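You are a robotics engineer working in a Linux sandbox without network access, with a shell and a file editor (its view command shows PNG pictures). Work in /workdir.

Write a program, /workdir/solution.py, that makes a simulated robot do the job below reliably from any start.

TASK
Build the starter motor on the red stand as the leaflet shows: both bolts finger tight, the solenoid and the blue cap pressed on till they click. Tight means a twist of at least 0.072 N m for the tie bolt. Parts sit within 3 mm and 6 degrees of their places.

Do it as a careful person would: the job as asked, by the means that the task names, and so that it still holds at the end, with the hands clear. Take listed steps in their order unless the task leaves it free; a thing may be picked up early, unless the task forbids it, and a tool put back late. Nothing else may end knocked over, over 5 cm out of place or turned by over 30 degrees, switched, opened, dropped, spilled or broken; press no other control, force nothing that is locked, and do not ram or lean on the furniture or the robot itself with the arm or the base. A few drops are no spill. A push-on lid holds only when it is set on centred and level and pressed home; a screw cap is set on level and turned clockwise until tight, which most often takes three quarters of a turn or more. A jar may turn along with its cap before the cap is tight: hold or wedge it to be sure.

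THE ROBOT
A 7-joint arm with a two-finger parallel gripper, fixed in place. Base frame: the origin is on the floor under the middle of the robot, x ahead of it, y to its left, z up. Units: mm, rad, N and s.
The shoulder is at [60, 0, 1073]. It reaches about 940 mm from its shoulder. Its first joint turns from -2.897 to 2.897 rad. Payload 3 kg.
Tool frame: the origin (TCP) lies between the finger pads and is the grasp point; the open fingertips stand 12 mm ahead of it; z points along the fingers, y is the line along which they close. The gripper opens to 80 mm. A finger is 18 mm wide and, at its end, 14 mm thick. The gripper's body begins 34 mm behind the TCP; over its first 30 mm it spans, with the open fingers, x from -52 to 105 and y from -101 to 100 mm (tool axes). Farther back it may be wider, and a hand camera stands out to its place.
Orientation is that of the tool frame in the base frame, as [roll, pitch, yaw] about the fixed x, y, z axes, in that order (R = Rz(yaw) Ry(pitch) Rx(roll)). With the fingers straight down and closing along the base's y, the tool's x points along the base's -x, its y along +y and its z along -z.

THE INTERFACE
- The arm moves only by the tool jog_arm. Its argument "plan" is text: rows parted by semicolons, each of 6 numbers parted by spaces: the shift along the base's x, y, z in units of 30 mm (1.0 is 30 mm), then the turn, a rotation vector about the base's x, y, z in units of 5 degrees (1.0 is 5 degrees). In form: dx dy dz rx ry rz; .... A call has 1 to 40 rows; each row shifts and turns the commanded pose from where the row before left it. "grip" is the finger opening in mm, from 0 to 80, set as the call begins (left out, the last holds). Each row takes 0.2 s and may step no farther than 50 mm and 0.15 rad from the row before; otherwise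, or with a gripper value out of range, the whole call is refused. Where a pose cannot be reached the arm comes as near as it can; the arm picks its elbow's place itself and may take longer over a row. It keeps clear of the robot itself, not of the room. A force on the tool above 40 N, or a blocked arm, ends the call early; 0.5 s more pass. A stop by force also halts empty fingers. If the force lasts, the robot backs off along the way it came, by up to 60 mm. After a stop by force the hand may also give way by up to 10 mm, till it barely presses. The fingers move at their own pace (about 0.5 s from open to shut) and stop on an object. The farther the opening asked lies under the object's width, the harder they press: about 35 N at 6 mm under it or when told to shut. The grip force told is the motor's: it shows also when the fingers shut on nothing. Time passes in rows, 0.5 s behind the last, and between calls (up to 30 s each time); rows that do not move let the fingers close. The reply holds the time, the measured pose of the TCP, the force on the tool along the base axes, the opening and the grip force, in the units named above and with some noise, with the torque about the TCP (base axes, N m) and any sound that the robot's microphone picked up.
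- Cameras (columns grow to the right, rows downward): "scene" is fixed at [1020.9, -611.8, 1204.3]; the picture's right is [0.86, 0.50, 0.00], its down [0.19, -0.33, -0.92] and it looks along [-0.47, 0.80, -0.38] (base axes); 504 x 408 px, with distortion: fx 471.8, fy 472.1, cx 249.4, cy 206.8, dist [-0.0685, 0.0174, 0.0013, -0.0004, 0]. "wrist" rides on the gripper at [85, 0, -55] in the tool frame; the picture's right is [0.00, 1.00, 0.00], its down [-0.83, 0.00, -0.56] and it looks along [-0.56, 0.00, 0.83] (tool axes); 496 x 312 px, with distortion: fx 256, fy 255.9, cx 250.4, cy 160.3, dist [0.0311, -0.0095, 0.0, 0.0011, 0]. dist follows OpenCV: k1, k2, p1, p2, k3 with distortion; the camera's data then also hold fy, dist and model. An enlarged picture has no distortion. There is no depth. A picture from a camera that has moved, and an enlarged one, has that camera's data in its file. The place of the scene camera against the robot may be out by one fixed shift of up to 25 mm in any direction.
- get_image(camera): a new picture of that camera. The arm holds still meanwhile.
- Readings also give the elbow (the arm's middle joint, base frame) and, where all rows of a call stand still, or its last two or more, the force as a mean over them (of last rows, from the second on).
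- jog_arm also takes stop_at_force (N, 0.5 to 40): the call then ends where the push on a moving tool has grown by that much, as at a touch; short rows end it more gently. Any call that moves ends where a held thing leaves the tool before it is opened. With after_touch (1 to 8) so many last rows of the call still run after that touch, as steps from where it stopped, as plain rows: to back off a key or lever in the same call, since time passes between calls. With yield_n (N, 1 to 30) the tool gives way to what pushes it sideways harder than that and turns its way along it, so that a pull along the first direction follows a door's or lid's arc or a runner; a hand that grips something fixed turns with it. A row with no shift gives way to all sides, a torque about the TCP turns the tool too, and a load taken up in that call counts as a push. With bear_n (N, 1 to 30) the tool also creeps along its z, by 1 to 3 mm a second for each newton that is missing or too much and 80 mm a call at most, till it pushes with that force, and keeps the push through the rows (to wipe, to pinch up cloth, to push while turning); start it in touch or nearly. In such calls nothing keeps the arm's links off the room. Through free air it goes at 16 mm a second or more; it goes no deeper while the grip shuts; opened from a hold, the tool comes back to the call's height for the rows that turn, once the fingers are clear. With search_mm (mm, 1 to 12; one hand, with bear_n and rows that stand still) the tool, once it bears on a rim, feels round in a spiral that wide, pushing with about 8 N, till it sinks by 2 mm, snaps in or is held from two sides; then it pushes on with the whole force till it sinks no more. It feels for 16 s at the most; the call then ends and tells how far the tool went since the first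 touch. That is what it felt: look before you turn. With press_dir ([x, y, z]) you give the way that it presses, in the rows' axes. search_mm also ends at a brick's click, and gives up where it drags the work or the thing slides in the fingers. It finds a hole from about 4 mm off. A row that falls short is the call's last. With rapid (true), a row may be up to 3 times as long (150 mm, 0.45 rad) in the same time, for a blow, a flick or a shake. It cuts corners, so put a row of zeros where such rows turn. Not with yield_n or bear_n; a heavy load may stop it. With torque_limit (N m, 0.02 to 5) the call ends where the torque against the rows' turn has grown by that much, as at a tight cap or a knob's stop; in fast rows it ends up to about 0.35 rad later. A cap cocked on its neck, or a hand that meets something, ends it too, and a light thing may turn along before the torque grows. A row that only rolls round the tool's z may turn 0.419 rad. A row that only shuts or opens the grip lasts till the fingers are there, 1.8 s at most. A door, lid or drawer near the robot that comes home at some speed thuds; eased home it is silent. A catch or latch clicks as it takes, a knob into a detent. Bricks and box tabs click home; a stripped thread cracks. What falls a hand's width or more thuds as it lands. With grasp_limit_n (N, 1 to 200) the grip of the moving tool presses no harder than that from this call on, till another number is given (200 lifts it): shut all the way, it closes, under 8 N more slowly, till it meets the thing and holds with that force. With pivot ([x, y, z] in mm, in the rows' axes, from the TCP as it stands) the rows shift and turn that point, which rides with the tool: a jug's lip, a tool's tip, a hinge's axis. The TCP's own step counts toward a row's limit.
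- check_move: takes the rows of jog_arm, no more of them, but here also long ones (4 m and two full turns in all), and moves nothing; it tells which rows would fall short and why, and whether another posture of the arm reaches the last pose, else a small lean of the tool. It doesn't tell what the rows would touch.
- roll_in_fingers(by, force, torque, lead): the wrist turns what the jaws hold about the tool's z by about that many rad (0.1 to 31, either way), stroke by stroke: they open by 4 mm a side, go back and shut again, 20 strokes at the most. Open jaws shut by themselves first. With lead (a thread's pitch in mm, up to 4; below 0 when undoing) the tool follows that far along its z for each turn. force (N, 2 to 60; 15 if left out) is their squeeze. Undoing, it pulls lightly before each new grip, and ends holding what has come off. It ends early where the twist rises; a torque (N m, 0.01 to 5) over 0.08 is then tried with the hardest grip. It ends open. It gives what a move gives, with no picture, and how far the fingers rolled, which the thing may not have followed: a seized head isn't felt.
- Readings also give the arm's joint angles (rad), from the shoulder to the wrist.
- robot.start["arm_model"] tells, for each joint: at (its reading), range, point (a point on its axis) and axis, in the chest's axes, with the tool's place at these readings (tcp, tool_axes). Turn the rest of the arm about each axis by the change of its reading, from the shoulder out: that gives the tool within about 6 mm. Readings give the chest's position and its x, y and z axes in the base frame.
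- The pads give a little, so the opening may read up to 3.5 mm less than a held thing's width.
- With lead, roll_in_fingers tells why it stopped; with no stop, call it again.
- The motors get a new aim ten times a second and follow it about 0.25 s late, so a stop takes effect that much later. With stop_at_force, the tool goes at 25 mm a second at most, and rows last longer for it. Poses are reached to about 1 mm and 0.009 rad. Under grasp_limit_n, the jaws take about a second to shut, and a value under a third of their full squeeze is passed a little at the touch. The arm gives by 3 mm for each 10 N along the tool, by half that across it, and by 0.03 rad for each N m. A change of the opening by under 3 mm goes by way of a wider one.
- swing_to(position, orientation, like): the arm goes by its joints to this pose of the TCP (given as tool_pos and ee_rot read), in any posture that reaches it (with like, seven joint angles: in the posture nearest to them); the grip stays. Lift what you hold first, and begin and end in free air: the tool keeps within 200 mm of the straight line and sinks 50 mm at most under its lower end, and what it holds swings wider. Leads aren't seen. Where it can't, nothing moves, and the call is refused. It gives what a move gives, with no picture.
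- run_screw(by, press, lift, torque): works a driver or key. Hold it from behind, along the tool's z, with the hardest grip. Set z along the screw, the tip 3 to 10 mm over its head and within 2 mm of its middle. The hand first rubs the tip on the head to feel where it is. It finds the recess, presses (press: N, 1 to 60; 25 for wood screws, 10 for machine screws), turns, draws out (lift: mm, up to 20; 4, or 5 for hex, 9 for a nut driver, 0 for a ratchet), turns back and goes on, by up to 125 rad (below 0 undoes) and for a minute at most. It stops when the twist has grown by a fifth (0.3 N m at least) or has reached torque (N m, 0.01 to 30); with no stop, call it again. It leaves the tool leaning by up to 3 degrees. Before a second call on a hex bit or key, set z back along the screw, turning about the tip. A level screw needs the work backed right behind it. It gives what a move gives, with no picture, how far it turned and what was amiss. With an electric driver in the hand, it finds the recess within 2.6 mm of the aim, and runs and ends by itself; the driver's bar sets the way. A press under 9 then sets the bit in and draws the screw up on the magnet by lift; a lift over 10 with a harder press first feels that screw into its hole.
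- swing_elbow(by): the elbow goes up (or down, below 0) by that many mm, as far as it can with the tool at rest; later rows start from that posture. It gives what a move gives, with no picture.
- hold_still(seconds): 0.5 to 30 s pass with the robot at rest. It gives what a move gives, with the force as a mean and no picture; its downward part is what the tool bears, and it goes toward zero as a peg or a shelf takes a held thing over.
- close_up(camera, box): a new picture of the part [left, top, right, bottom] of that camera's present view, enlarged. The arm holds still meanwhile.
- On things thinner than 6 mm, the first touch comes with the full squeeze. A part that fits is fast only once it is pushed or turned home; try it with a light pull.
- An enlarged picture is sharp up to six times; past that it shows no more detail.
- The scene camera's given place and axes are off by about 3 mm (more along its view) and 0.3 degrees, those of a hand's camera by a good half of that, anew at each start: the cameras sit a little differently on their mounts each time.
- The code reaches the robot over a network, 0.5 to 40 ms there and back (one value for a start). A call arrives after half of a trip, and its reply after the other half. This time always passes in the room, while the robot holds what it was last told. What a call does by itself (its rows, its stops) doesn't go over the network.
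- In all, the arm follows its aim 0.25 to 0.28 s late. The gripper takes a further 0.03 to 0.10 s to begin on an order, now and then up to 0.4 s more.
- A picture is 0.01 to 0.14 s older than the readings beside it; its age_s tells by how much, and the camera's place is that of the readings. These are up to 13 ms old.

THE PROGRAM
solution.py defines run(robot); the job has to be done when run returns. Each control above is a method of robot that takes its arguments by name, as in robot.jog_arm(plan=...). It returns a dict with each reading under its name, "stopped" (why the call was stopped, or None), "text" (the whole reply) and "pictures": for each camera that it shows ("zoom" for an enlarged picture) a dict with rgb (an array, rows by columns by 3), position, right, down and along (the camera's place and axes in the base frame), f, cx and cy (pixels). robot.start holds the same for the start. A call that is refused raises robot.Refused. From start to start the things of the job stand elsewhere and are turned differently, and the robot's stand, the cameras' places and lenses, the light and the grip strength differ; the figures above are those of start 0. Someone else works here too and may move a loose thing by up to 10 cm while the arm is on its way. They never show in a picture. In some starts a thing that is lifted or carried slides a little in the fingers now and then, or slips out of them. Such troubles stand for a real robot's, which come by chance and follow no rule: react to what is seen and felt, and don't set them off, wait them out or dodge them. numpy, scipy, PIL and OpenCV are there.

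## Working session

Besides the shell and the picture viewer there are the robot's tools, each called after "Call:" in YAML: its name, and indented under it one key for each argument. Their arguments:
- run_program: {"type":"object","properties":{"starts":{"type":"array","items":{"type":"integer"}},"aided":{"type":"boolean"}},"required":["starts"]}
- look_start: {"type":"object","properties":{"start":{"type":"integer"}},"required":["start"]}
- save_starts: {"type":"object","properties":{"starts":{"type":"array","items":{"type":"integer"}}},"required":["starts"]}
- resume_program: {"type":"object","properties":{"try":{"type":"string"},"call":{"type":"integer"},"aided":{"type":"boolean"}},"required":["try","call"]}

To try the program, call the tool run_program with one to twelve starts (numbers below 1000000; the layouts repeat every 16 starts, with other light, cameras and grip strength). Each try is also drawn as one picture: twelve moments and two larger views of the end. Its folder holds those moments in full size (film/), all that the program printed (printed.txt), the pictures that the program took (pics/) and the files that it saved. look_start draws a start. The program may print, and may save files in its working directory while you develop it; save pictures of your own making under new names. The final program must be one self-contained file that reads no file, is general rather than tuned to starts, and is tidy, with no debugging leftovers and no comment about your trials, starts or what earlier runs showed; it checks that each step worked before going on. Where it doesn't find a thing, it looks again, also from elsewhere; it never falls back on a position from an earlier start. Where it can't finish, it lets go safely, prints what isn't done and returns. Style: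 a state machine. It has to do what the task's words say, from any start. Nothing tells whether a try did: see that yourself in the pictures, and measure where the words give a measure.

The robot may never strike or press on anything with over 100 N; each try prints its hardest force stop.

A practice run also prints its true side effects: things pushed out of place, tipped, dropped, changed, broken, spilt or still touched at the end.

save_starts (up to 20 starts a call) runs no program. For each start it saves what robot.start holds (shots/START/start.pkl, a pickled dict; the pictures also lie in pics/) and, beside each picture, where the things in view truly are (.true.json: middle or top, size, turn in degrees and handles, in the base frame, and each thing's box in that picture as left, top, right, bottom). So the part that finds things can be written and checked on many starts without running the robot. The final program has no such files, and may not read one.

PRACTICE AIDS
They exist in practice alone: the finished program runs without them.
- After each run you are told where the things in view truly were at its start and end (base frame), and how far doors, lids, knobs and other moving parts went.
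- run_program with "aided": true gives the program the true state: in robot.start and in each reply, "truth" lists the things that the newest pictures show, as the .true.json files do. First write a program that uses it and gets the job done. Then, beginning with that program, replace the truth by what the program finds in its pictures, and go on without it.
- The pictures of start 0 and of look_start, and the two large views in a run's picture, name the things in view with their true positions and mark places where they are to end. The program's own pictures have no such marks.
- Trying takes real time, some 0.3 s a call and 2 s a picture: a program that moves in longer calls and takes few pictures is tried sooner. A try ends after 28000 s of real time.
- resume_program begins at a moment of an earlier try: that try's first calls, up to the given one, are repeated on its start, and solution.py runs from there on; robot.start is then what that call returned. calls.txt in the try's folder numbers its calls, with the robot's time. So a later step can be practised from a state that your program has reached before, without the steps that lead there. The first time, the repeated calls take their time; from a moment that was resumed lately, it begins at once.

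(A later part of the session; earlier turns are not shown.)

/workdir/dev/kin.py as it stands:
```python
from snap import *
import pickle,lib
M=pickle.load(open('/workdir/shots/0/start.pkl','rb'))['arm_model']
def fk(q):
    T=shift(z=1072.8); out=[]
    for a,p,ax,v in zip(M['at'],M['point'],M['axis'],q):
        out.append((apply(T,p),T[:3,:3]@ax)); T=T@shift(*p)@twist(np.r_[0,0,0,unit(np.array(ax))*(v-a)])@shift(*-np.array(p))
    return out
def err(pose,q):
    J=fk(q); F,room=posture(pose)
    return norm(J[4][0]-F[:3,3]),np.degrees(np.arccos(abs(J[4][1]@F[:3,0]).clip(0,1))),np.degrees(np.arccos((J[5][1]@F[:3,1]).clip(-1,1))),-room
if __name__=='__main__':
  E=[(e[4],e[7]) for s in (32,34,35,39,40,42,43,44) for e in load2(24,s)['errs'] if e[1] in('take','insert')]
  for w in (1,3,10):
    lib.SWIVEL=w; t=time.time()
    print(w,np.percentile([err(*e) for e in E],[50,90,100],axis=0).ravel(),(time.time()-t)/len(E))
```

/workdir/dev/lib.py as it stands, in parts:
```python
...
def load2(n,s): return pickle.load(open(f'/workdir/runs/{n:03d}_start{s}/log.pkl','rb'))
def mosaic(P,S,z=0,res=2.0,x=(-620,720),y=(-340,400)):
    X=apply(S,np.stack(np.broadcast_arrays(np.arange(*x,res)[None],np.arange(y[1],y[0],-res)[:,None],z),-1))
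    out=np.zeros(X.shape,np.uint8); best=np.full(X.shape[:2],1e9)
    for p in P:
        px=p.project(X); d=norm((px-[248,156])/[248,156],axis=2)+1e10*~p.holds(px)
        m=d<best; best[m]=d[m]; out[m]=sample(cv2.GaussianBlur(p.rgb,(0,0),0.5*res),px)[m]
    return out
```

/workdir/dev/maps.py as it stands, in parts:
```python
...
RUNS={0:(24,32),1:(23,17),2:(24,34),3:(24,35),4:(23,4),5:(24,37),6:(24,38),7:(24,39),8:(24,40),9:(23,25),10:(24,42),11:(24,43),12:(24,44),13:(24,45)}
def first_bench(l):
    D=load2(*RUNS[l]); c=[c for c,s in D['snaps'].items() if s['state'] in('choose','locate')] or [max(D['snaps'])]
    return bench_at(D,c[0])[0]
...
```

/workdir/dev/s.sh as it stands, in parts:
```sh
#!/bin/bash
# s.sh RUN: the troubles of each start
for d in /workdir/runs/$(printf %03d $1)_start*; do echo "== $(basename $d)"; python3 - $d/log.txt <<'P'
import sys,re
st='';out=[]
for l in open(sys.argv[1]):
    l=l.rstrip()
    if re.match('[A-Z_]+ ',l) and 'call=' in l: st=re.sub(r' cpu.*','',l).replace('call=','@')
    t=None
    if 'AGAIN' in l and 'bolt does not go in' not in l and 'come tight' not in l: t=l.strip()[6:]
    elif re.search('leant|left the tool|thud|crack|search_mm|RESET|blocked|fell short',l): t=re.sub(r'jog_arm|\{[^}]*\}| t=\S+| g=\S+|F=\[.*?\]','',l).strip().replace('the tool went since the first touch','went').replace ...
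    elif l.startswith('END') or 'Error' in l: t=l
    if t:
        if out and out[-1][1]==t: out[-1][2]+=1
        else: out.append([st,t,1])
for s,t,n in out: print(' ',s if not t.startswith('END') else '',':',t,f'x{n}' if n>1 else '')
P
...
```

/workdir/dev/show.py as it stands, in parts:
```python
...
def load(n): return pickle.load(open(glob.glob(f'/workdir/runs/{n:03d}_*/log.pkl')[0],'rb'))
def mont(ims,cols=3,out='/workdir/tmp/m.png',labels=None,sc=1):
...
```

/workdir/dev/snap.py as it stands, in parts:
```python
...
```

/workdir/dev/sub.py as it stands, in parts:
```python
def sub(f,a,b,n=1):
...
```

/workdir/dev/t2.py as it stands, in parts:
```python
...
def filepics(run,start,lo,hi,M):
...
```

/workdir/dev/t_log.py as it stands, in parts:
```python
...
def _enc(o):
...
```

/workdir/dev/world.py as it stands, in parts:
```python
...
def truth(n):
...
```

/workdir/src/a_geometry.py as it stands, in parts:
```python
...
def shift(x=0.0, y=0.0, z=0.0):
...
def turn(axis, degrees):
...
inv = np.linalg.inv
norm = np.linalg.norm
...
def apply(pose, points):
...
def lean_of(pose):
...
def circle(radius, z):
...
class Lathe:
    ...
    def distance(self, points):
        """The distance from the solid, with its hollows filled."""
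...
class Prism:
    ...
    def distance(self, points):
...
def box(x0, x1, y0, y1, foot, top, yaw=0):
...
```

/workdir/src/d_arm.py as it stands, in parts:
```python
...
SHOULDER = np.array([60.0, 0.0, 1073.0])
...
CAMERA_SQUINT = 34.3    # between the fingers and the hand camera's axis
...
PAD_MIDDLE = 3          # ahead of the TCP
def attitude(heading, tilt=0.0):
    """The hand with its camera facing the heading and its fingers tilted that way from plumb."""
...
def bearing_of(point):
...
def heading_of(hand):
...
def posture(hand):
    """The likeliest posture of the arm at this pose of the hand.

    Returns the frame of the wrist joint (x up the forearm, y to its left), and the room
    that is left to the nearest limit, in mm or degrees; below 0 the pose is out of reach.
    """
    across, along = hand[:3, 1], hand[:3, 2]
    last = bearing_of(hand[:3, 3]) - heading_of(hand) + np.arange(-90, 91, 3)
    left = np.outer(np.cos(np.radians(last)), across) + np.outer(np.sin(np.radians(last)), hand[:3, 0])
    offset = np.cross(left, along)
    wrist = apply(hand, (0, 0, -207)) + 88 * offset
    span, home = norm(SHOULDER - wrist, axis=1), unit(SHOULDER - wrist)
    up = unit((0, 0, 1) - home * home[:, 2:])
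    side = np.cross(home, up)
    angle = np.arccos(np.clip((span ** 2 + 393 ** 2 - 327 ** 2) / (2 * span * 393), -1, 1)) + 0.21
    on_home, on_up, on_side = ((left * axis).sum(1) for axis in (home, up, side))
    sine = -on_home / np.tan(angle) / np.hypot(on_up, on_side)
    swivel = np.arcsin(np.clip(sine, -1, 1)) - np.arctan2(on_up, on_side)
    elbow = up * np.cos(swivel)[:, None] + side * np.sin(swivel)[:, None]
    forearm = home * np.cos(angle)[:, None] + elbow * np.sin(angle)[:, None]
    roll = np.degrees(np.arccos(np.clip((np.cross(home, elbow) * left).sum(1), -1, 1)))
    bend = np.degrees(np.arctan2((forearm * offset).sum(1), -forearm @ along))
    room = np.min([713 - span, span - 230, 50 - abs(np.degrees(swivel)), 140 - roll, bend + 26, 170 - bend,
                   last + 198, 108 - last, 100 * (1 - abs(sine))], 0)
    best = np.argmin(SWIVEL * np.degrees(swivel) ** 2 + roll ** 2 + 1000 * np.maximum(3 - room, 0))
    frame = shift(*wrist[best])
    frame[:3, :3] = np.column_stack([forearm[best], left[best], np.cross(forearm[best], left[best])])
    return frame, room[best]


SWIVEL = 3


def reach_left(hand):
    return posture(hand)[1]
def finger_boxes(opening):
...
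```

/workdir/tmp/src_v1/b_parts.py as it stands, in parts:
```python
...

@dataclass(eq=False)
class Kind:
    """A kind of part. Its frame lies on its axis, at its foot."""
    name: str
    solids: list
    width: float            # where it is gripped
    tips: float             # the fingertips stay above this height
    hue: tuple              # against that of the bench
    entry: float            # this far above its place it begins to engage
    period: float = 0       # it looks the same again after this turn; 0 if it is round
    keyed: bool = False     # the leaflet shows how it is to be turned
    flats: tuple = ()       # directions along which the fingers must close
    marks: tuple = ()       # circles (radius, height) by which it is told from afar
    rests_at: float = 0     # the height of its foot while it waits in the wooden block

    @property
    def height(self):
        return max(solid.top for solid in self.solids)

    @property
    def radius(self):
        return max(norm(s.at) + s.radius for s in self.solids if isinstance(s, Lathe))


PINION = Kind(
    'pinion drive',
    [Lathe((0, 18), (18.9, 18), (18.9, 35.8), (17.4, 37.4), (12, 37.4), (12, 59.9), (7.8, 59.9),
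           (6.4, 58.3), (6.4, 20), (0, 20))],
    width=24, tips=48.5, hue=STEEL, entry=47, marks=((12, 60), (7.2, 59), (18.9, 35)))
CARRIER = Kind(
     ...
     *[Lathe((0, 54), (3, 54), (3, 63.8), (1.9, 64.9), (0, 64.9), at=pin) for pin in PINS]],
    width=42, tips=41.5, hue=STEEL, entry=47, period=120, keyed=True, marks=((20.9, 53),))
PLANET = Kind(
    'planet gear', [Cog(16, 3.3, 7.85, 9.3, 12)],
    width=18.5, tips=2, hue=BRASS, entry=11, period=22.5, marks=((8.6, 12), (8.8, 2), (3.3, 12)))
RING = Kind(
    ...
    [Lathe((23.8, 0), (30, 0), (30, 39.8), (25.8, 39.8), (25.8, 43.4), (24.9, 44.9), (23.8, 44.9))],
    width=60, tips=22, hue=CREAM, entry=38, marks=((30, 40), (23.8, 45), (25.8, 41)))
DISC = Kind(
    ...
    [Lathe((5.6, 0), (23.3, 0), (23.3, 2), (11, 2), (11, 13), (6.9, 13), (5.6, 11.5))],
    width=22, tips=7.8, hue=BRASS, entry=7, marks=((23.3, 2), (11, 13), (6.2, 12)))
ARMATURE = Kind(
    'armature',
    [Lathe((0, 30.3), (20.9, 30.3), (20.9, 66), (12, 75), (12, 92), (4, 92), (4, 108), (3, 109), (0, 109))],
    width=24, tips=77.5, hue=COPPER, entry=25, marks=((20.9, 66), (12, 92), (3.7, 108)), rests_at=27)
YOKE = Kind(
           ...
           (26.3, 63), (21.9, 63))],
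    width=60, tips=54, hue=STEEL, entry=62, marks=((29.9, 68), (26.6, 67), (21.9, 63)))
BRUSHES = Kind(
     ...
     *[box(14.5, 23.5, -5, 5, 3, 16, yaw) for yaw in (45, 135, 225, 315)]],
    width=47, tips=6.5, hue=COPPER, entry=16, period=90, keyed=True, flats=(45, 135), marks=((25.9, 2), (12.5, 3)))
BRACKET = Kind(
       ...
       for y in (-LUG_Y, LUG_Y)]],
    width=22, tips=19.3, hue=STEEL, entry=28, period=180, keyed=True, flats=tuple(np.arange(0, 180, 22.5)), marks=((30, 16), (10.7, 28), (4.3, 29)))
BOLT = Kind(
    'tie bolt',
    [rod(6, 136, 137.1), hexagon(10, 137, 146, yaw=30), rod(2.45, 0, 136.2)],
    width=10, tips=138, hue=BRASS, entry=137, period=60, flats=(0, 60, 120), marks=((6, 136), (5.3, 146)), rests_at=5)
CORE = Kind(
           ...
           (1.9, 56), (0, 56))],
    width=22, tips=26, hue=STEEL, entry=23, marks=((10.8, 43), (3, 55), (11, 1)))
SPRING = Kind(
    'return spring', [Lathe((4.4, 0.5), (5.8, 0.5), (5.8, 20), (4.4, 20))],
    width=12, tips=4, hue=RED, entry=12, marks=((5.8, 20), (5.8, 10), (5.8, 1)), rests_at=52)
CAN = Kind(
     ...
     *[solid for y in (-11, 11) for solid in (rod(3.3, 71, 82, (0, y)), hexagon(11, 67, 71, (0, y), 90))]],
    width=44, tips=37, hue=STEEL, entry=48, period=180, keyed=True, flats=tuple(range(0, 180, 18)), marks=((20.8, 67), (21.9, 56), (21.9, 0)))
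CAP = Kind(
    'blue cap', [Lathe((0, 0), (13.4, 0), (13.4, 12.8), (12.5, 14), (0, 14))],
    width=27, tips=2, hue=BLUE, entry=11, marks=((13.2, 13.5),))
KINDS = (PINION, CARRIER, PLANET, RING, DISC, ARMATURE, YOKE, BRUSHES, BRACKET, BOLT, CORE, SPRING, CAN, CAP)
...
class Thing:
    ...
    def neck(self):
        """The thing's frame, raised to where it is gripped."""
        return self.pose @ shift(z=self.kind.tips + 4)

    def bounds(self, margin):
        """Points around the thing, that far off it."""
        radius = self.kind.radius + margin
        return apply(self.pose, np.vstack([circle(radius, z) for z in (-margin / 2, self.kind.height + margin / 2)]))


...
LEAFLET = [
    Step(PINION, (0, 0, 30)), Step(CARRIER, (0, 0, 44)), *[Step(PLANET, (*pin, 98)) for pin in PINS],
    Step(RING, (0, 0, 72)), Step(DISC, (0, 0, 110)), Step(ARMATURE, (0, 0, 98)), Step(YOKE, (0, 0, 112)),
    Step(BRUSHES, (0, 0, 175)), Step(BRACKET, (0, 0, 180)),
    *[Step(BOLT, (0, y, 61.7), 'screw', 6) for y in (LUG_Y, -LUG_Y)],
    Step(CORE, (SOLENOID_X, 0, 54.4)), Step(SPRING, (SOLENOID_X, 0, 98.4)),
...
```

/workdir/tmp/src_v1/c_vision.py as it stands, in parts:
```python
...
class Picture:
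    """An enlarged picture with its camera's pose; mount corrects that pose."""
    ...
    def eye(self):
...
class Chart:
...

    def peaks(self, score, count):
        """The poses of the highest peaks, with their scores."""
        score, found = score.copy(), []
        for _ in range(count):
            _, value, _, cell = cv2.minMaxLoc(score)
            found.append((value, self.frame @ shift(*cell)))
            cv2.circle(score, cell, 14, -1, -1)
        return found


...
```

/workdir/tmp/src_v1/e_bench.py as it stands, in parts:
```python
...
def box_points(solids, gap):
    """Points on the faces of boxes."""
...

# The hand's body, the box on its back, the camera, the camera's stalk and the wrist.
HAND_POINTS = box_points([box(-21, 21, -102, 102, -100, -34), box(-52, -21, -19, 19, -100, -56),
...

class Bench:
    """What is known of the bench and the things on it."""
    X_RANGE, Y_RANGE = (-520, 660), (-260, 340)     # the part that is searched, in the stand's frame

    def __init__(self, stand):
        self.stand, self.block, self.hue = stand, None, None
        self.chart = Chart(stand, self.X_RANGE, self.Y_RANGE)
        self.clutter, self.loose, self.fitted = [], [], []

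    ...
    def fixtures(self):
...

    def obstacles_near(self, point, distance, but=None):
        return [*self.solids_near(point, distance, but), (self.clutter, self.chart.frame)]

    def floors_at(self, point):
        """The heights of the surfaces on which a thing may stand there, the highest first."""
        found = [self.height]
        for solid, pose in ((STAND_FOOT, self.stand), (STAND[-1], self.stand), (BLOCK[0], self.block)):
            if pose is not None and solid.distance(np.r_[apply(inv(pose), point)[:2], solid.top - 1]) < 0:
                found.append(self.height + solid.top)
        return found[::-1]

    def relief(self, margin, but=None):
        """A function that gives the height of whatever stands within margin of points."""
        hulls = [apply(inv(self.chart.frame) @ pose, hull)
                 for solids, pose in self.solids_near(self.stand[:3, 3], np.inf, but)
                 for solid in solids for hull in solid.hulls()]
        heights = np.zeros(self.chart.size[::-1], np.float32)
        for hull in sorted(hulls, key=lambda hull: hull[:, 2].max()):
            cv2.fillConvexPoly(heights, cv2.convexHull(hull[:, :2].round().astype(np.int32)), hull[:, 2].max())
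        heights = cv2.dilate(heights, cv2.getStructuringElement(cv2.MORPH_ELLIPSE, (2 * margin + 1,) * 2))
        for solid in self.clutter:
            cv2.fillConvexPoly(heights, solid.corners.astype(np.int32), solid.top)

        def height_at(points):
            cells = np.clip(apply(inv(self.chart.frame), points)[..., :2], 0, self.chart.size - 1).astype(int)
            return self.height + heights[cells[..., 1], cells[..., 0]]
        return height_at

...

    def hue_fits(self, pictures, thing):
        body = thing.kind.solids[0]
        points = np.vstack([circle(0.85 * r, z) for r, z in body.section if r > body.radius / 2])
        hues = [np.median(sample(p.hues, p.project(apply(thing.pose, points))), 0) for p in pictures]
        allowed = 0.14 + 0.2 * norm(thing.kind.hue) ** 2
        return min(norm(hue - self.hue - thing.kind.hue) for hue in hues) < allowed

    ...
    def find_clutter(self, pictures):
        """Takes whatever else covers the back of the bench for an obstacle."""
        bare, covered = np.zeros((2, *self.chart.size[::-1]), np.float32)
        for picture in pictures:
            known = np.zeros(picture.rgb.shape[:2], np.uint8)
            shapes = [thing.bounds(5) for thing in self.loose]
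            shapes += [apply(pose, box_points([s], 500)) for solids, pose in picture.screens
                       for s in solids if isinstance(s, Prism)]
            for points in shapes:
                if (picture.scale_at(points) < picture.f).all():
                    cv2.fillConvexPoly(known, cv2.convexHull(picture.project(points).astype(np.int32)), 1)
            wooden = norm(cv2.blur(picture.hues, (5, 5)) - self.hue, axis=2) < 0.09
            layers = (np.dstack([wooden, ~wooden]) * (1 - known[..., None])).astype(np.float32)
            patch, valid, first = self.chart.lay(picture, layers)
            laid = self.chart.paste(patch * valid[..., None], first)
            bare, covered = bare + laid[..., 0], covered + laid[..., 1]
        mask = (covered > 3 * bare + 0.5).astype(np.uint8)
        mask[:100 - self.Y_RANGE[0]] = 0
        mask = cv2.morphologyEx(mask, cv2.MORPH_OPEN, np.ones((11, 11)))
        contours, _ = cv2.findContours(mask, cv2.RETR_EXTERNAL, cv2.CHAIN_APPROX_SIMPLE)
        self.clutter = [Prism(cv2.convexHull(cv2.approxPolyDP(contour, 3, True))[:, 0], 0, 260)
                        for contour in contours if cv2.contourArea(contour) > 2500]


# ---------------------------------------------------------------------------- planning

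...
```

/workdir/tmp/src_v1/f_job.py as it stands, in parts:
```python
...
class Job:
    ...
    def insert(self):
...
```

```bash
cd /workdir/dev && cat > k3.py <<'E'
from kin import *
L=pickle.load(open('/workdir/runs/025_start4/log.pkl','rb'))
Mv=[l for l in L if l[0]=='move'][:46]
for w in (10,20,50,200):
    lib.SWIVEL=w
    print(w,[(round(err(p,q)[0]),round(posture(p)[0][2,3]-fk(q)[4][0][2])) for _,g,t,p,q in Mv if np.degrees(q[5])<45])
E
python3 k3.py; cd ..; for s in 4; do grep -A3 -E '^CARRY' runs/023_start$s/log.txt | grep -E 'CARRY|jog_arm' | cut -c1-140 | sed 's/t=.*F=/F=/' | awk '/CARRY/{n=$2" "$3} /jog/{print n,$6,$7,$8,$9,$10}' | head -24; done
```

```text
10 [(37, 32), (28, -6), (5, -2), (129, -99), (89, -45), (55, -16), (4, -2), (22, -16), (117, -59), (4, -3), (1, 0), (56, -24)]
20 [(67, 56), (23, -6), (1, 1), (174, -89), (89, -45), (72, -16), (1, 1), (1, 1), (120, -60), (4, -3), (1, 0), (42, -19)]
50 [(67, 56), (19, -5), (1, 1), (174, -89), (4, 2), (118, -1), (1, 1), (174, -83), (127, -60), (4, -3), (4, 2), (20, -10)]
200 [(67, 56), (14, -4), (1, 1), (175, -86), (4, 2), (122, 1), (1, 1), (175, -81), (152, -53), (0, 0), (4, 2), (11, -5)]
pinion drive 0.1, -1.8] w=23.0 g=27.8 
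planet carrier -0.2, -1.8] w=41.3 g=28.3 
planet gear 0.7, -0.7] w=16.9 g=28.4 
planet gear -0.6, 0.5] w=16.8 g=27.7 
planet gear -0.1, 0.5] w=16.9 g=28.1 
ring gear 0.0, 0.1] w=59.3 g=28.2 
bearing disc -0.1, -0.3] w=20.8 g=28.3 
armature call=206 0.0, -6.1] w=23.7 g=28.3 
field yoke -0.1, -4.4] w=59.8 g=28.0 
brush ring -0.1, -0.8] w=47.0 g=27.7 
rear bracket -0.2, 0.1] w=20.7 g=27.7 
tie bolt -0.7, 0.2] w=9.2 g=28.3 
tie bolt -0.2, 0.6] w=9.8 g=28.0 
solenoid core 0.1, -1.3] w=21.3 g=28.4 
return spring 0.0, -0.3] w=10.9 g=27.7 
return spring -0.7, -0.3] w=10.9 g=28.3 
solenoid can 0.0, -4.0] w=43.7 g=28.0 
solenoid can -0.3, -3.4] w=43.7 g=28.1 
blue cap 0.4, 0.5] w=25.8 g=27.9 
```

```bash
cd /workdir && python3 - <<'E'
import sys,re; sys.path.insert(0,'dev')
from sub import sub
sub('src/d_arm.py','SWIVEL * np.degrees','20 * np.degrees')
sub('src/d_arm.py','SWIVEL = 3\n\n\n','')
f='src/b_parts.py'
sub(f,'''@dataclass(eq=False)
class Kind:''','''@dataclass
class Band:
    """A stretch of a part that the fingers can grip."""
    width: float
    low: float
    high: float
    drop: float = 0         # held here, the part has to be let go this far above its place


@dataclass(eq=False)
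class Kind:''')
sub(f,'''    width: float            # where it is gripped
    tips: float             # the fingertips stay above this height
''','''    bands: list             # the first is for a standing part
''')
s=open(f).read()
B={'24, tips=48.5':'Band(24, 48.5, 60)','42, tips=41.5':'Band(42, 41.5, 53.3)','18.5, tips=2':'Band(18.5, 2, 12)','60, tips=22':'Band(60, 22, 40)','22, tips=7.8':'Band(22, 7.8, 13)',
'24, tips=77.5':'Band(24, 77.5, 92), Band(42, 38, 66)','60, tips=54':'Band(60, 54, 68)','47, tips=6.5':'Band(47, 6.5, 16)','22, tips=19.3':'Band(22, 19.3, 28)','10, tips=138':'Band(10, 138, 146), Band(5, 110, 136, 21)',
'22, tips=26':'Band(22, 26, 42.5)','12, tips=4':'Band(12, 2, 20)','44, tips=37':'Band(44, 37, 56)','27, tips=2':'Band(27, 2, 13)'}
for k,v in B.items():
    assert s.count('width='+k+',')==1,k
    s=s.replace('width='+k+',',f'bands=[{v}],')
s=s.replace('self.kind.tips + 4','self.kind.bands[0].low + 4')
s=s.replace('''    def bounds(self, margin):''','''    @property
    def stands(self):
        return lean_of(self.pose) < 8

    def hulls(self):
        return [apply(self.pose, hull) for solid in self.kind.solids for hull in solid.hulls()]

    @property
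    def top(self):
        return np.vstack(self.hulls())[:, 2].max()

    def bounds(self, margin):''')
open(f,'w').write(s)

s=open('src/e_bench.py').read()
a=s.index("# The hand's body"); b=s.index('class Bench:')
s=s[:a]+'''class Relief:
    """The heights of the things on the bench, once for each margin that is to be kept from them."""
    MARGINS = (0, 2, 4, 7, 12, 20, 32)

    def __init__(self, chart, hulls):
        self.floor, self.back, self.size = chart.frame[2, 3], inv(chart.frame), chart.size
        heights = np.zeros(self.size[::-1], np.uint8)
        for hull in sorted((apply(self.back, hull) for hull in hulls), key=lambda hull: hull[:, 2].max()):
            cv2.fillConvexPoly(heights, cv2.convexHull(hull[:, :2].round().astype(np.int32)), int(hull[:, 2].max()))
        self.layers = np.zeros((*heights.shape, len(self.MARGINS)), np.int16)
        for index, growth in enumerate(np.diff(self.MARGINS, prepend=0)):
            heights = cv2.dilate(heights, cv2.getStructuringElement(cv2.MORPH_ELLIPSE, (2 * growth + 1,) * 2))
            self.layers[..., index] = heights + self.MARGINS[index] * (heights > 0)

    def gaps(self, points):
        """For each point and margin: how far the point could sink."""
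        local = apply(self.back, points)
        cells = np.clip(local[..., :2] + 0.5, 0, self.size - 1).astype(int)
        return local[..., 2:] - self.layers[cells[..., 1], cells[..., 0]]

    def gap(self, points, margin):
        return self.gaps(points)[..., self.MARGINS.index(margin)]

    def nearness(self, points, least, wanted):
        """The cost of the points' keeping less than the wanted margin; infinite under the least."""
        kept = max(itertools.compress(self.MARGINS, self.gaps(points).min(0) > 0.6), default=-1)
        return np.inf if kept < least else 10 * max(1 - kept / wanted, 0) ** 2


'''+s[b:]
a=s.index('    def obstacles_near'); b=s.index('    def floors_at'); s=s[:a]+s[b:]
a=s.index('    def relief('); b=s.index('    def hue_fits')
s=s[:a]+'''    def relief(self, *without):
        hulls = [apply(pose, hull) for solids, pose in [*self.fixtures(), (self.clutter, self.chart.frame)]
                 for solid in solids for hull in solid.hulls()]
        hulls += [hull for thing in self.loose + self.fitted if thing not in without for hull in thing.hulls()]
        return Relief(self.chart, hulls)

    def free_spots(self, thing, count):
        """Poses on the bare bench, within easy reach, at which a thing can be put down."""
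        bare = self.relief().layers[..., 0] == 0
        room = cv2.distanceTransform(bare.astype(np.uint8), cv2.DIST_L2, 5)
        places = apply(self.chart.frame, np.dstack([*np.indices(bare.shape)[::-1], 0 * bare]))
        reach = norm((places - SHOULDER)[..., :2], axis=2)
        allowed = (380 < reach) & (reach < 660) & (apply(inv(self.stand), places)[..., 1] > -170)
        way = norm(places - thing.pose[:3, 3], axis=2) + norm(places - self.stand[:3, 3], axis=2)
        return [pose for _, pose in self.chart.peaks(np.minimum(room, 80) * allowed / (1 + way / 1500), count, 70)]

'''+s[b:]
s=s.replace('[:, 0], 0, 260)','[:, 0], 0, 255)')
s=s[:s.index('# ---------------------------------------------------------------------------- planning')]
open('src/e_bench.py','w').write(s)
sub('src/c_vision.py','def peaks(self, score, count):','def peaks(self, score, count, apart=14):')
sub('src/c_vision.py','cell, 14, -1','cell, apart, -1')
E
git -C /workdir status 2>/dev/null | head -1; mv src/f_job.py src/g_job.py
cat > src/f_plan.py <<'E'
# ---------------------------------------------------------------------------- planning

# The hand's body, the box on its back, the camera, the camera's stalk and the wrist.
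HAND_POINTS = box_points([box(-19, 19, -101, 101, -100, -34), box(-25, 25, -85, 85, -100, -38),
                          box(-52, -21, -19, 19, -100, -56), box(74, 118, -16, 16, -95, -52),
                          box(21, 74, -7, 7, -105, -72), box(-45, 45, -95, 105, -170, -100)], 9)
FOREARM_POINTS = np.array([(x, y, z) for y in range(-55, 131, 20) for x, z in (
    *circle(52, 0)[:, :2], *itertools.product(range(20, 260, 20), (-55, 55)))])
ROLLS = (0, -6, 6, -12, 12)


@cache
def finger_points(opening):
    return box_points(finger_boxes(opening), 4)


def arm_points(hand):
    return np.vstack([apply(hand, HAND_POINTS), apply(posture(hand)[0], FOREARM_POINTS)])


def hand_cost(relief, hand, opening):
    """How awkward this pose of the hand is; infinite if it is out of reach or touches something."""
    cost = relief.nearness(apply(hand, finger_points(opening)), 0, 5) / 2
    if cost < np.inf:
        body = apply(hand, HAND_POINTS)
        cost += 2 * relief.nearness(body, 2, 16) if body[:, 2].min() > relief.floor + 4 else np.inf
    if cost < np.inf:
        wrist, room = posture(hand)
        cost += 2 * relief.nearness(apply(wrist, FOREARM_POINTS), 7, 32) if room > 0 else np.inf
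        lean, aside = 180 - lean_of(hand), heading_of(hand) - bearing_of(hand[:3, 3])
        cost += max(0, 25 - room) / 10 + lean / 16 + (lean / 35) ** 2 + ((aside - 20) / 80) ** 2
    return cost


@dataclass
class Grip:
    cost: float
    band: Band
    hand: np.ndarray    # its pose in the part's frame


@cache
def grips_on(kind, standing):
    """The ways in which the fingers can hold a part, closing along its y."""
    found = []
    offsets = (0,) if standing else (0, -3, 3, -5, 5, -6, 6, -7, 7, -8, 8)
    for band in kind.bands[:1 if standing else None]:
        for tilt, share, offset in itertools.product(range(-90, 91, 5), (0, 0.5, 1), offsets):
            corner = 9 * abs(turn('y', tilt)[0]).sum()
            height = band.low + share * (band.high - band.low - 4) + corner
            hand = shift(offset, 0, height) @ attitude(0, tilt) @ shift(z=-PAD_MIDDLE)
            axis = apply(inv(hand), [(0, 0, z) for z in np.arange(band.low, band.high, 0.5)])
            contact = (abs(axis - (0, 0, PAD_MIDDLE)) < 9).all(1).sum() / 2
            if contact >= 3 and min(s.distance(apply(hand, HAND_POINTS)).min() for s in kind.solids) > 0.5:
                x, _, z = inv(hand)[:3, 3] - CAMERA_PLACE
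                foot_in_view = abs(np.degrees(np.arctan2(-x, z)) - CAMERA_SQUINT) < 30
                found.append(Grip(20 / contact + share / 2 + abs(offset) / 3 + 8 * (not foot_in_view), band, hand))
    return found


@dataclass
class Errand:
    """A plan to take a part and to set it down."""
    cost: float = np.inf
    part: Thing = None
    band: Band = None
    grip: np.ndarray = None     # the hand's pose in the part's frame
    roll: float = 0
    opening: float = 0          # of the fingers as they come down
    place: np.ndarray = None    # the part's pose at the end
    final: bool = False         # whether that is on the motor


def plan_errand(relief, part, places, final=False, most=np.inf):
    """The grip that serves best both for taking a part and for setting it at one of the places."""
    kind, known = part.kind, {}

    def cost_at(hand, opening):
        key = opening, *hand.round(2).flat
        if key not in known:
            known[key] = hand_cost(relief, hand, opening)
        return known[key]

    if part.stands:
        headings = [flat + side for flat in kind.flats for side in (-90, 90)] or range(0, 360, 15)
    else:
        headings = np.degrees(np.arctan2(part.pose[2, 1], part.pose[2, 0])) + np.array([0, 180])
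    options = []
    for grip, heading, roll in itertools.product(grips_on(kind, part.stands), headings, ROLLS if kind is PLANET else (0,)):
        hand = turn('z', heading) @ grip.hand
        if (lean := 180 - lean_of(part.pose @ hand)) < 62:
            options.append((grip.cost + abs(roll) + lean / 16 + (lean / 35) ** 2, grip, hand, roll))
    best = Errand(most)
    for least, grip, hand, roll in sorted(options, key=lambda option: option[0]):
        if least > best.cost:
            break
        for extra in (14, 6):
            cost = grip.cost + abs(roll) + (14 - extra) / 4 + cost_at(part.pose @ hand @ turn('x', roll), grip.band.width + extra)
            for place in places if cost < best.cost else ():
                total = cost + cost_at(shift(z=grip.band.drop * final) @ place @ hand, grip.band.width + 6)
                if total < best.cost:
                    best = Errand(total, part, grip.band, hand, roll, grip.band.width + extra, place, final)
    return best


E
sed -i 's/^CAMERA_SQUINT = 34.3 .*/CAMERA_PLACE = np.array([85.0, 0.0, -55.0])\n&/' src/d_arm.py
cat > dev/p1.py <<'E'
from lib import *
class Grasp:
    def __init__(s,**k): pass
import lib; lib.Grasp=Grasp
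import snap; snap.Grasp=Grasp
from maps import *
def seats(b,st):
    return [b.stand@shift(*st.seat)@shift(z=st.proud)@turn('z',y) for y in range(0,360,st.kind.period if st.kind.keyed else 15)]
def desc(b,e):
    if e.part is None: return 'NONE'
    h=e.part.pose@e.grip
    return f"c={e.cost:.0f} tilt={np.degrees(np.arcsin(-e.grip[2,0])):.0f} hd={heading_of(h)-bearing_of(h[:3,3]):.0f} roll={e.roll} z={e.grip[2,3]:.0f} op={e.opening-e.band.width:.0f}"
if __name__=='__main__':
  B={l:first_bench(l) for l in RUNS}
  pickle.dump({l:dict(stand=b.stand,bench={k:snap._enc(v) for k,v in vars(b).items() if k not in('chart','stand')}) for l,b in B.items()},open('benches.pkl','wb'))
  for l,b in B.items():
    t0=time.time()
    for st in LEAFLET:
        parts=[t for t in b.loose if t.kind is st.kind]
        if not parts: continue
        E=[plan_errand(b.relief(t),t,seats(b,st),True) for t in parts]
        i=int(np.argmin([e.cost for e in E])); e,t=E[i],parts[i]
        if e.cost>25:
            e2=plan_errand(b.relief(t),t,[s@turn('z',y) for s in b.free_spots(t,2) for y in range(0,360,30)])
            print(l,st.kind.name,apply(inv(b.stand),t.pose[:3,3])[:2].round(),'r',norm(t.pose[:2,3]-SHOULDER[:2]).round(),desc(b,e),'| via',desc(b,e2))
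        b.loose.remove(t); t.pose=b.stand@shift(*st.seat); b.fitted.append(t)
    print(l,'t',round(time.time()-t0,1))
E
cd dev && python3 p1.py
```

```text
0 pinion drive [-246.  138.] r 729.0 NONE | via NONE
0 t 23.5
1 rear bracket [-75. 114.] r 751.0 c=31 tilt=-5 hd=-9 roll=0 z=32 op=14 | via c=31 tilt=-5 hd=-9 roll=0 z=32 op=14
1 t 15.6
2 pinion drive [-322.  126.] r 862.0 NONE | via NONE
2 planet gear [-414.   78.] r 868.0 NONE | via NONE
2 t 31.7
3 t 16.5
4 t 21.8
5 planet gear [-285.  181.] r 783.0 NONE | via NONE
5 t 24.0
6 planet gear [-45. 153.] r 774.0 c=33 tilt=25 hd=-14 roll=0 z=20 op=14 | via c=27 tilt=25 hd=-14 roll=0 z=17 op=14
6 bearing disc [465.  16.] r 828.0 c=26 tilt=15 hd=-5 roll=0 z=22 op=14 | via c=21 tilt=15 hd=-5 roll=0 z=22 op=14
6 t 25.1
7 planet gear [ 33. 157.] r 800.0 NONE | via NONE
7 t 26.5
8 rear bracket [  5. 128.] r 726.0 NONE | via NONE
8 t 20.2
9 planet gear [  7. 170.] r 777.0 c=31 tilt=5 hd=-7 roll=-6 z=18 op=14 | via c=26 tilt=5 hd=-7 roll=-6 z=18 op=14
9 t 30.2
10 planet gear [-210.  138.] r 764.0 NONE | via NONE
10 t 24.3
11 planet gear [28. 87.] r 643.0 c=30 tilt=-0 hd=148 roll=0 z=20 op=6 | via c=25 tilt=5 hd=133 roll=0 z=21 op=6
11 t 20.4
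12 solenoid can [ 16. 129.] r 703.0 NONE | via NONE
12 blue cap [94. 84.] r 672.0 NONE | via NONE
12 t 22.4
13 planet gear [-328.  172.] r 795.0 c=25 tilt=5 hd=-27 roll=0 z=18 op=14 | via c=20 tilt=5 hd=-27 roll=0 z=18 op=14
13 t 24.5
```

```bash
cd /workdir/dev && python3 world.py | cut -c1-330 | head -12; cat > p2.py <<'E'
from p1 import *
import copy
def case(l,name,xy):
    b=first_bench(l)
    t=min((t for t in b.loose if t.kind.name==name),key=lambda t:norm(apply(inv(b.stand),t.pose[:3,3])[:2]-xy))
    for st in LEAFLET:
        if st.kind is t.kind: return b,t,st
        o=next(o for o in b.loose if o.kind is st.kind); b.loose.remove(o); o.pose=b.stand@shift(*st.seat); b.fitted.append(o)
CASES=[(0,'pinion drive',(-246,138)),(2,'pinion drive',(-322,126)),(2,'planet gear',(-414,78)),(5,'planet gear',(-285,181)),(7,'planet gear',(33,157)),(8,'rear bracket',(5,128)),(10,'planet gear',(-210,138)),(12,'solenoid can',(16,129)),(12,'blue cap',(94,84))]
if __name__=='__main__':
  for c in CASES:
    b,t,st=case(*c); print(c)
    P=lambda *w:desc(b,plan_errand(b.relief(t,*w),t,seats(b,st),True))
    F=lib.FOREARM_POINTS; lib.FOREARM_POINTS=F[:1]*0; print('   no forearm',P()); lib.FOREARM_POINTS=F
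    print('   no bolts',P(*[o for o in b.loose if o.kind in(BOLT,)]))
    print('   no loose',P(*[o for o in b.loose if o.kind not in(BOLT,ARMATURE)]))
    b.clutter=[]; print('   no clutter',P())
E
python3 p2.py
```

```text
0 16 []
1 16 []
2 15 []
3 16 []
4 16 []
5 16 []
6 16 []
7 16 []
8 16 []
9 16 []
10 16 []
11 16 []
(0, 'pinion drive', (-246, 138))
   no forearm NONE
   no bolts c=4 tilt=-0 hd=9 roll=0 z=64 op=14
   no loose NONE
   no clutter c=7 tilt=-0 hd=159 roll=0 z=64 op=14
(2, 'pinion drive', (-322, 126))
   no forearm NONE
   no bolts NONE
   no loose NONE
   no clutter NONE
(2, 'planet gear', (-414, 78))
   no forearm NONE
   no bolts NONE
   no loose NONE
   no clutter NONE
(5, 'planet gear', (-285, 181))
   no forearm NONE
   no bolts NONE
   no loose NONE
   no clutter c=10 tilt=-0 hd=129 roll=0 z=17 op=14
(7, 'planet gear', (33, 157))
   no forearm NONE
   no bolts NONE
   no loose NONE
   no clutter c=9 tilt=-5 hd=134 roll=0 z=18 op=14
(8, 'rear bracket', (5, 128))
   no forearm c=10 tilt=-0 hd=13 roll=0 z=34 op=14
   no bolts NONE
   no loose NONE
   no clutter c=10 tilt=-15 hd=36 roll=0 z=36 op=14
(10, 'planet gear', (-210, 138))
   no forearm NONE
   no bolts c=7 tilt=-5 hd=-27 roll=0 z=18 op=14
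   no loose NONE
   no clutter c=10 tilt=-0 hd=153 roll=0 z=17 op=14
(12, 'solenoid can', (16, 129))
   no forearm NONE
   no bolts NONE
   no loose NONE
   no clutter c=14 tilt=-45 hd=73 roll=0 z=59 op=14
(12, 'blue cap', (94, 84))
   no forearm c=22 tilt=-0 hd=149 roll=0 z=21 op=14
   no bolts NONE
   no loose NONE
   no clutter c=14 tilt=30 hd=149 roll=0 z=20 op=14
```

```bash
cd /workdir/dev && python3 - <<'E'
from world import *
print(sorted(glob.glob('/workdir/shots/2/pics/*')))
print([t['name'] for t in truth(2)])
ims=[cv2.imread(glob.glob(f'/workdir/shots/{n}/pics/*scene.png')[0])[...,::-1] for n in (2,5,7,10,12,14)]
mont(ims,3)
E
ls ../runs/024_start34 ../runs/024_start34/film
```

```text
['/workdir/shots/2/pics/000_scene.json', '/workdir/shots/2/pics/000_scene.png', '/workdir/shots/2/pics/000_scene.true.json', '/workdir/shots/2/pics/000_wrist.json', '/workdir/shots/2/pics/000_wrist.png', '/workdir/shots/2/pics/000_wrist.true.json']
['pinion drive', 'planet carrier', 'planet gear', 'ring gear', 'bearing disc', 'rewound armature', 'field yoke', 'brush ring', 'rear bracket', 'solenoid core', 'return spring', 'tie bolt', 'tie bolt', 'solenoid can', 'dust cap']
../runs/024_start34:
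calls.txt
film
film.png
log.pkl
log.txt
pics
printed.txt
solution.py

../runs/024_start34/film:
00_0s.png
01_17s.png
02_49s.png
03_65s.png
04_111s.png
05_150s.png
06_189s.png
07_224s.png
08_264s.png
09_311s.png
10_390s.png
11_452s.png
```

View /workdir/tmp/m.png

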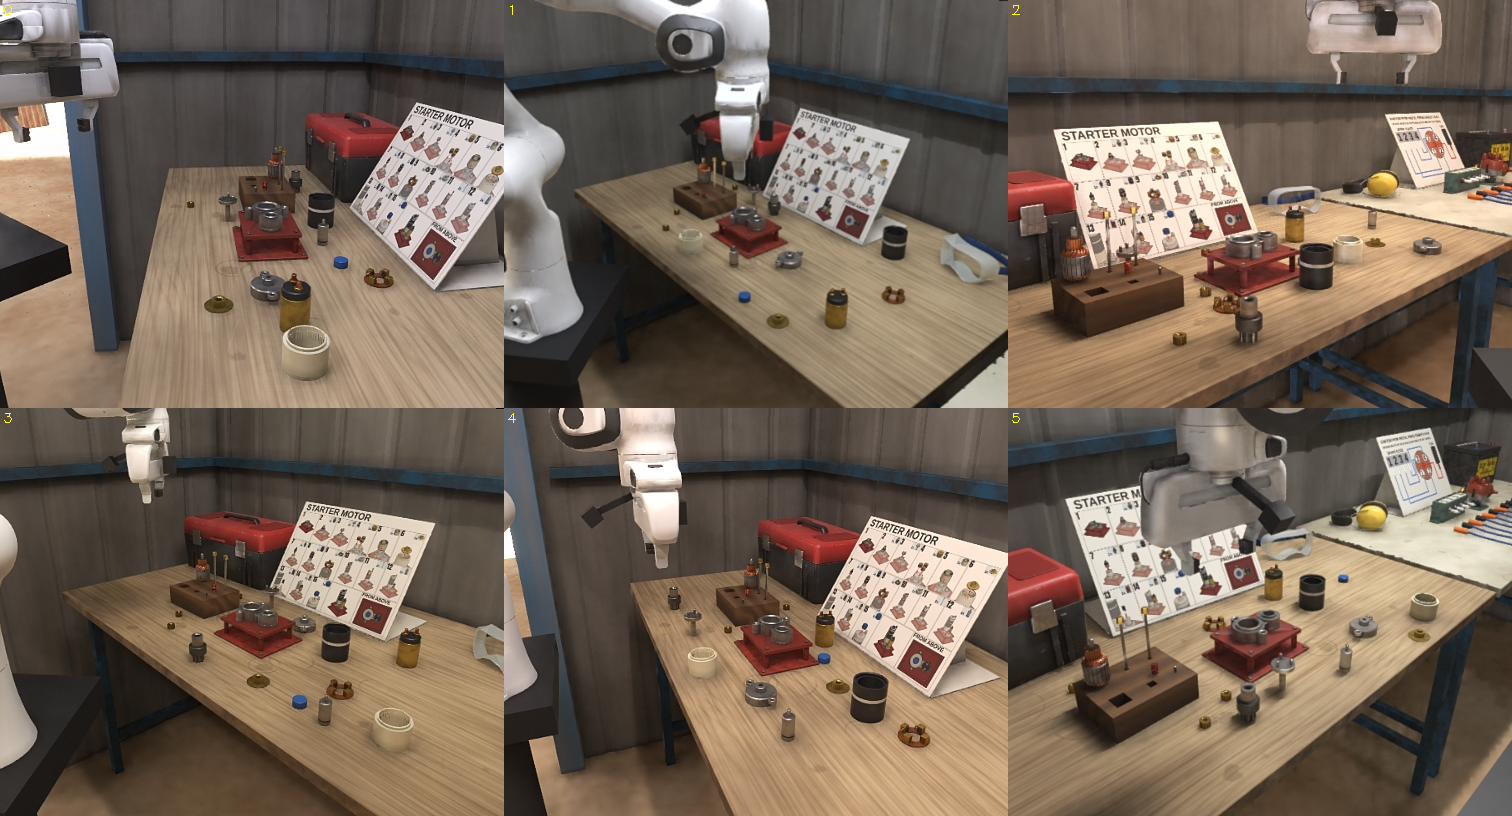

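```bash
cd /workdir/dev && cat > sv.py <<'E'
from p1 import *
from t2 import filepics
def survey_pics(run,start):
    D=load2(run,start); cs=list(D['snaps']); c0=next(c for c in cs if D['snaps'][c]['state']=='survey'); s=D['snaps'][c0]
    c1=next((c for c in cs if c>c0),None)
    calls=open(f'../runs/{run:03d}_start{start}/calls.txt').read().split('\n')
    P=[Picture(d,s['mount']) for n,d in filepics(run,start,0,10000,None)[7:60]]
    return [p for p in P if p.eye[2]>1180],s
if __name__=='__main__':
    ims=[]
    for l in (0,6,2):
        P,s=survey_pics(*RUNS[l]); print(len(P))
        ims+=[mosaic(P,s['stand'],res=1.7,x=(-620,660),y=(60,420)),mosaic(P,s['stand'],z=170,res=1.7,x=(-620,660),y=(60,420))]
    mont(ims,2)
E
python3 sv.py; cat > q1.py <<'E'
from world import *
def ray(n,u,v):
    d=json.load(open(f'/workdir/shots/{n}/pics/000_scene.json'))
    K=np.array([[d['f'] if 'f' in d else d['fx'],0,d['cx']],[0,d['fy'],d['cy']],[0,0,1]])
    x,y=cv2.undistortPoints(np.array([[[u,v]]],float),K,np.array(d['dist']))[0,0]
    return np.array(d['position']),np.array(d['right'])*x+np.array(d['down'])*y+d['along']
import p1
for n,foot,top in ((12,(929-504,698-408),(1006-504,541-408)),(10,(387,641-408),(434,522-408)),(5,(864-504,244),(910-504,136))):
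    S=inv(p1.first_bench(n).stand)
    o,r=ray(n,*foot); o,r=apply(S,o),S[:3,:3]@r; F=o-r*o[2]/r[2]
    o,r=ray(n,*top); o,r=apply(S,o),S[:3,:3]@r; T=o+r*(F[0]-o[0])/r[0]; print(n,F,T,(T-F)[2]/(T-F)[1])
    if n==12:
        o,r=ray(n,757-504,528-408); o,r=apply(S,o),S[:3,:3]@r; print('box',o+r*(250-o[1])/r[1])
E
python3 q1.py
```

```text
21
22
21
12 [284.18 223.2    0.  ] [284.18 348.61 303.05] 2.4164680990350815
box [-683.42  250.    155.52]
10 [208.99 255.39   0.  ] [208.99 408.06 274.9 ] 1.8006748046112433
5 [231.22 217.44   0.  ] [231.22 364.33 270.67] 1.842647626309771
```

View /workdir/tmp/m.png

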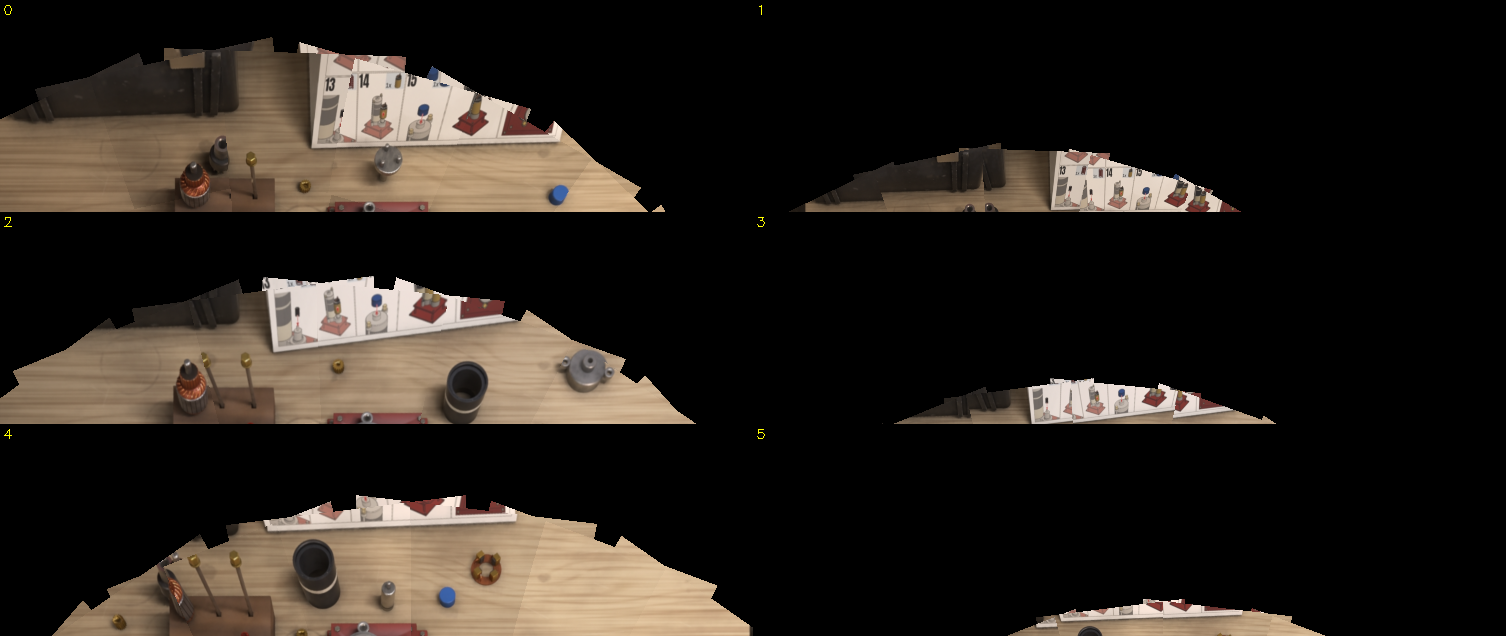

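```bash
cd /workdir && for r in 023_start25 024_start35; do awk '/^[A-Z_]+ .*call=/{st=$1; n=$2" "$3} /see/{ if (st=="CHECK_GRIP") print n, $3, $10,$11,$12,$13,$14,$15}' runs/$r/log.txt; echo; done; sed -n '/^CARRY solenoid core/,+6p' runs/024_start35/log.txt | cut -c1-330; dev/s.sh 23 | cut -c1-200
```

```text
pinion drive 0.69 grip[0.32 -0.18 0.47 -0.17 -0.43 -0.26]
planet carrier 0.55 grip[-0.27 -0.26 0.46 -0.18 0.18 -0.68]
planet gear 0.64 grip[-0.49 -0.30 -1.02 0.15 -0.06 0.07]
planet gear 0.12 grip[0.39 0.30 -0.27 0.15 0.04 0.34]
planet gear 0.59 grip[-1.11 0.47 -0.29 0.10 0.09 0.04]
planet gear 0.65 grip[0.26 -0.19 0.28 -0.05 -0.07 0.16]
ring gear 0.74 grip[0.19 -0.36 1.28 0.02 0.13 0.15]
bearing disc 0.71 grip[0.07 -0.38 0.31 -0.09 0.10 -0.13]
armature call=320 0.50 grip[-1.09 0.15 0.29 0.19 0.12 -0.27]
field yoke 0.24 grip[0.37 0.11 -0.66 0.23 0.09 -0.15]
field yoke 0.67 grip[0.78 -0.35 4.34 0.15 0.35 -0.15]
brush ring 0.50 grip[-0.46 -0.36 -0.60 0.09 -0.02 0.53]
rear bracket 0.73 grip[-1.45 -0.46 0.19 0.01 0.20 0.07]
tie bolt 0.67 grip[-0.35 0.04 0.64 -0.09 -0.16 0.25]
tie bolt 0.69 grip[0.51 0.03 1.05 -0.26 -0.01 -0.31]
solenoid core 0.72 grip[0.68 -0.22 0.67 0.29 0.04 -0.15]

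pinion drive 0.63 grip[-0.46 -0.75 0.88 0.14 -0.45 -0.15]
planet carrier 0.61 grip[-0.28 -0.82 -0.38 0.04 0.25 -3.04]
planet gear 0.62 grip[0.23 -0.73 -0.73 -0.04 -0.06 -0.36]
planet gear 0.28 grip[1.05 -0.84 -0.42 0.17 -0.04 -1.05]
planet gear 0.28 grip[1.05 -0.84 -0.42 0.17 -0.04 -1.05]
planet gear 0.60 grip[1.39 -0.42 -0.44 -0.07 -0.22 -0.10]
ring gear 0.73 grip[0.03 -0.51 -0.46 0.31 0.05 -0.15]
bearing disc 0.60 grip[0.16 -0.50 -0.22 0.23 0.02 -0.06]
armature call=291 0.46 grip[-0.50 -0.62 0.47 0.18 -0.00 0.25]
field yoke 0.73 grip[-1.03 -0.50 0.53 -0.28 -0.04 -0.02]
brush ring 0.52 grip[-1.53 -0.32 0.82 0.22 -0.07 -0.18]
rear bracket 0.71 grip[0.37 -0.33 0.48 -0.35 -0.01 -0.21]
tie bolt 0.60 grip[0.25 -0.19 0.35 -0.36 0.05 0.09]
tie bolt 0.59 grip[0.31 -0.51 0.11 -0.36 -0.16 0.11]

CARRY solenoid core call=538 cpu=164 real=1713
    #539 jog_arm 25 {} t=1278.9 p=[531.6, 429.1, 865.4] F=[0.4, 0.0, -0.4] w=0.0 g=22.6 stopped in row 25: the held thing left the tool; RESET
LOSE solenoid core call=539 cpu=164 real=1719
  AGAIN the part was lost
SURVEY solenoid core call=539 cpu=164 real=1719
  AGAIN parts are missing
SURVEY solenoid core call=571 cpu=166 real=1746
== 023_start17
  INSPECT rear bracket @274 : the part does not sit right x4
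   : END left=7 call=336 cpu=150 real=752 
== 023_start25
  SURVEY pinion drive @19 : parts are missing 
  APPROACH planet gear @128 : the part was not where it had been seen 
  LOSE planet gear @133 : the part was lost 
  CARRY planet gear @176 : #177  36  p=[69.0, 704.0, 782.2]  w=0.0 stopped in row 9: the held thing left the tool; RESET 
  LOSE planet gear @177 : the part was lost 
  TAKE return spring @532 : #536  11  p=[220.6, 675.6, 811.4]  w=26.5 the forearm leant on something, up to 9 N 
  TAKE return spring @532 : #537  2  p=[220.2, 675.2, 811.1]  w=10.9 the forearm leant on something, up to 13 N 
  CARRY return spring @538 : #539  31  p=[329.1, 538.4, 981.1]  w=0.0 the forearm leant on something, up to 13 N | heard: thud | stopped in row 20: the held thing left the tool; RESET 
  LOSE return spring @539 : the part was lost 
  SURVEY return spring @539 : parts are missing x4
   : END left=3 call=665 cpu=189 real=1249 
== 023_start4
  INSERT brush ring @250 : #255  4  p=[385.2, 430.3, 933.6]  w=47.0 went: [0.0, -0.9, -1.1] 
  LOSE tie bolt @318 : the part was lost 
   : END left=0 call=570 cpu=206 real=1426 
```

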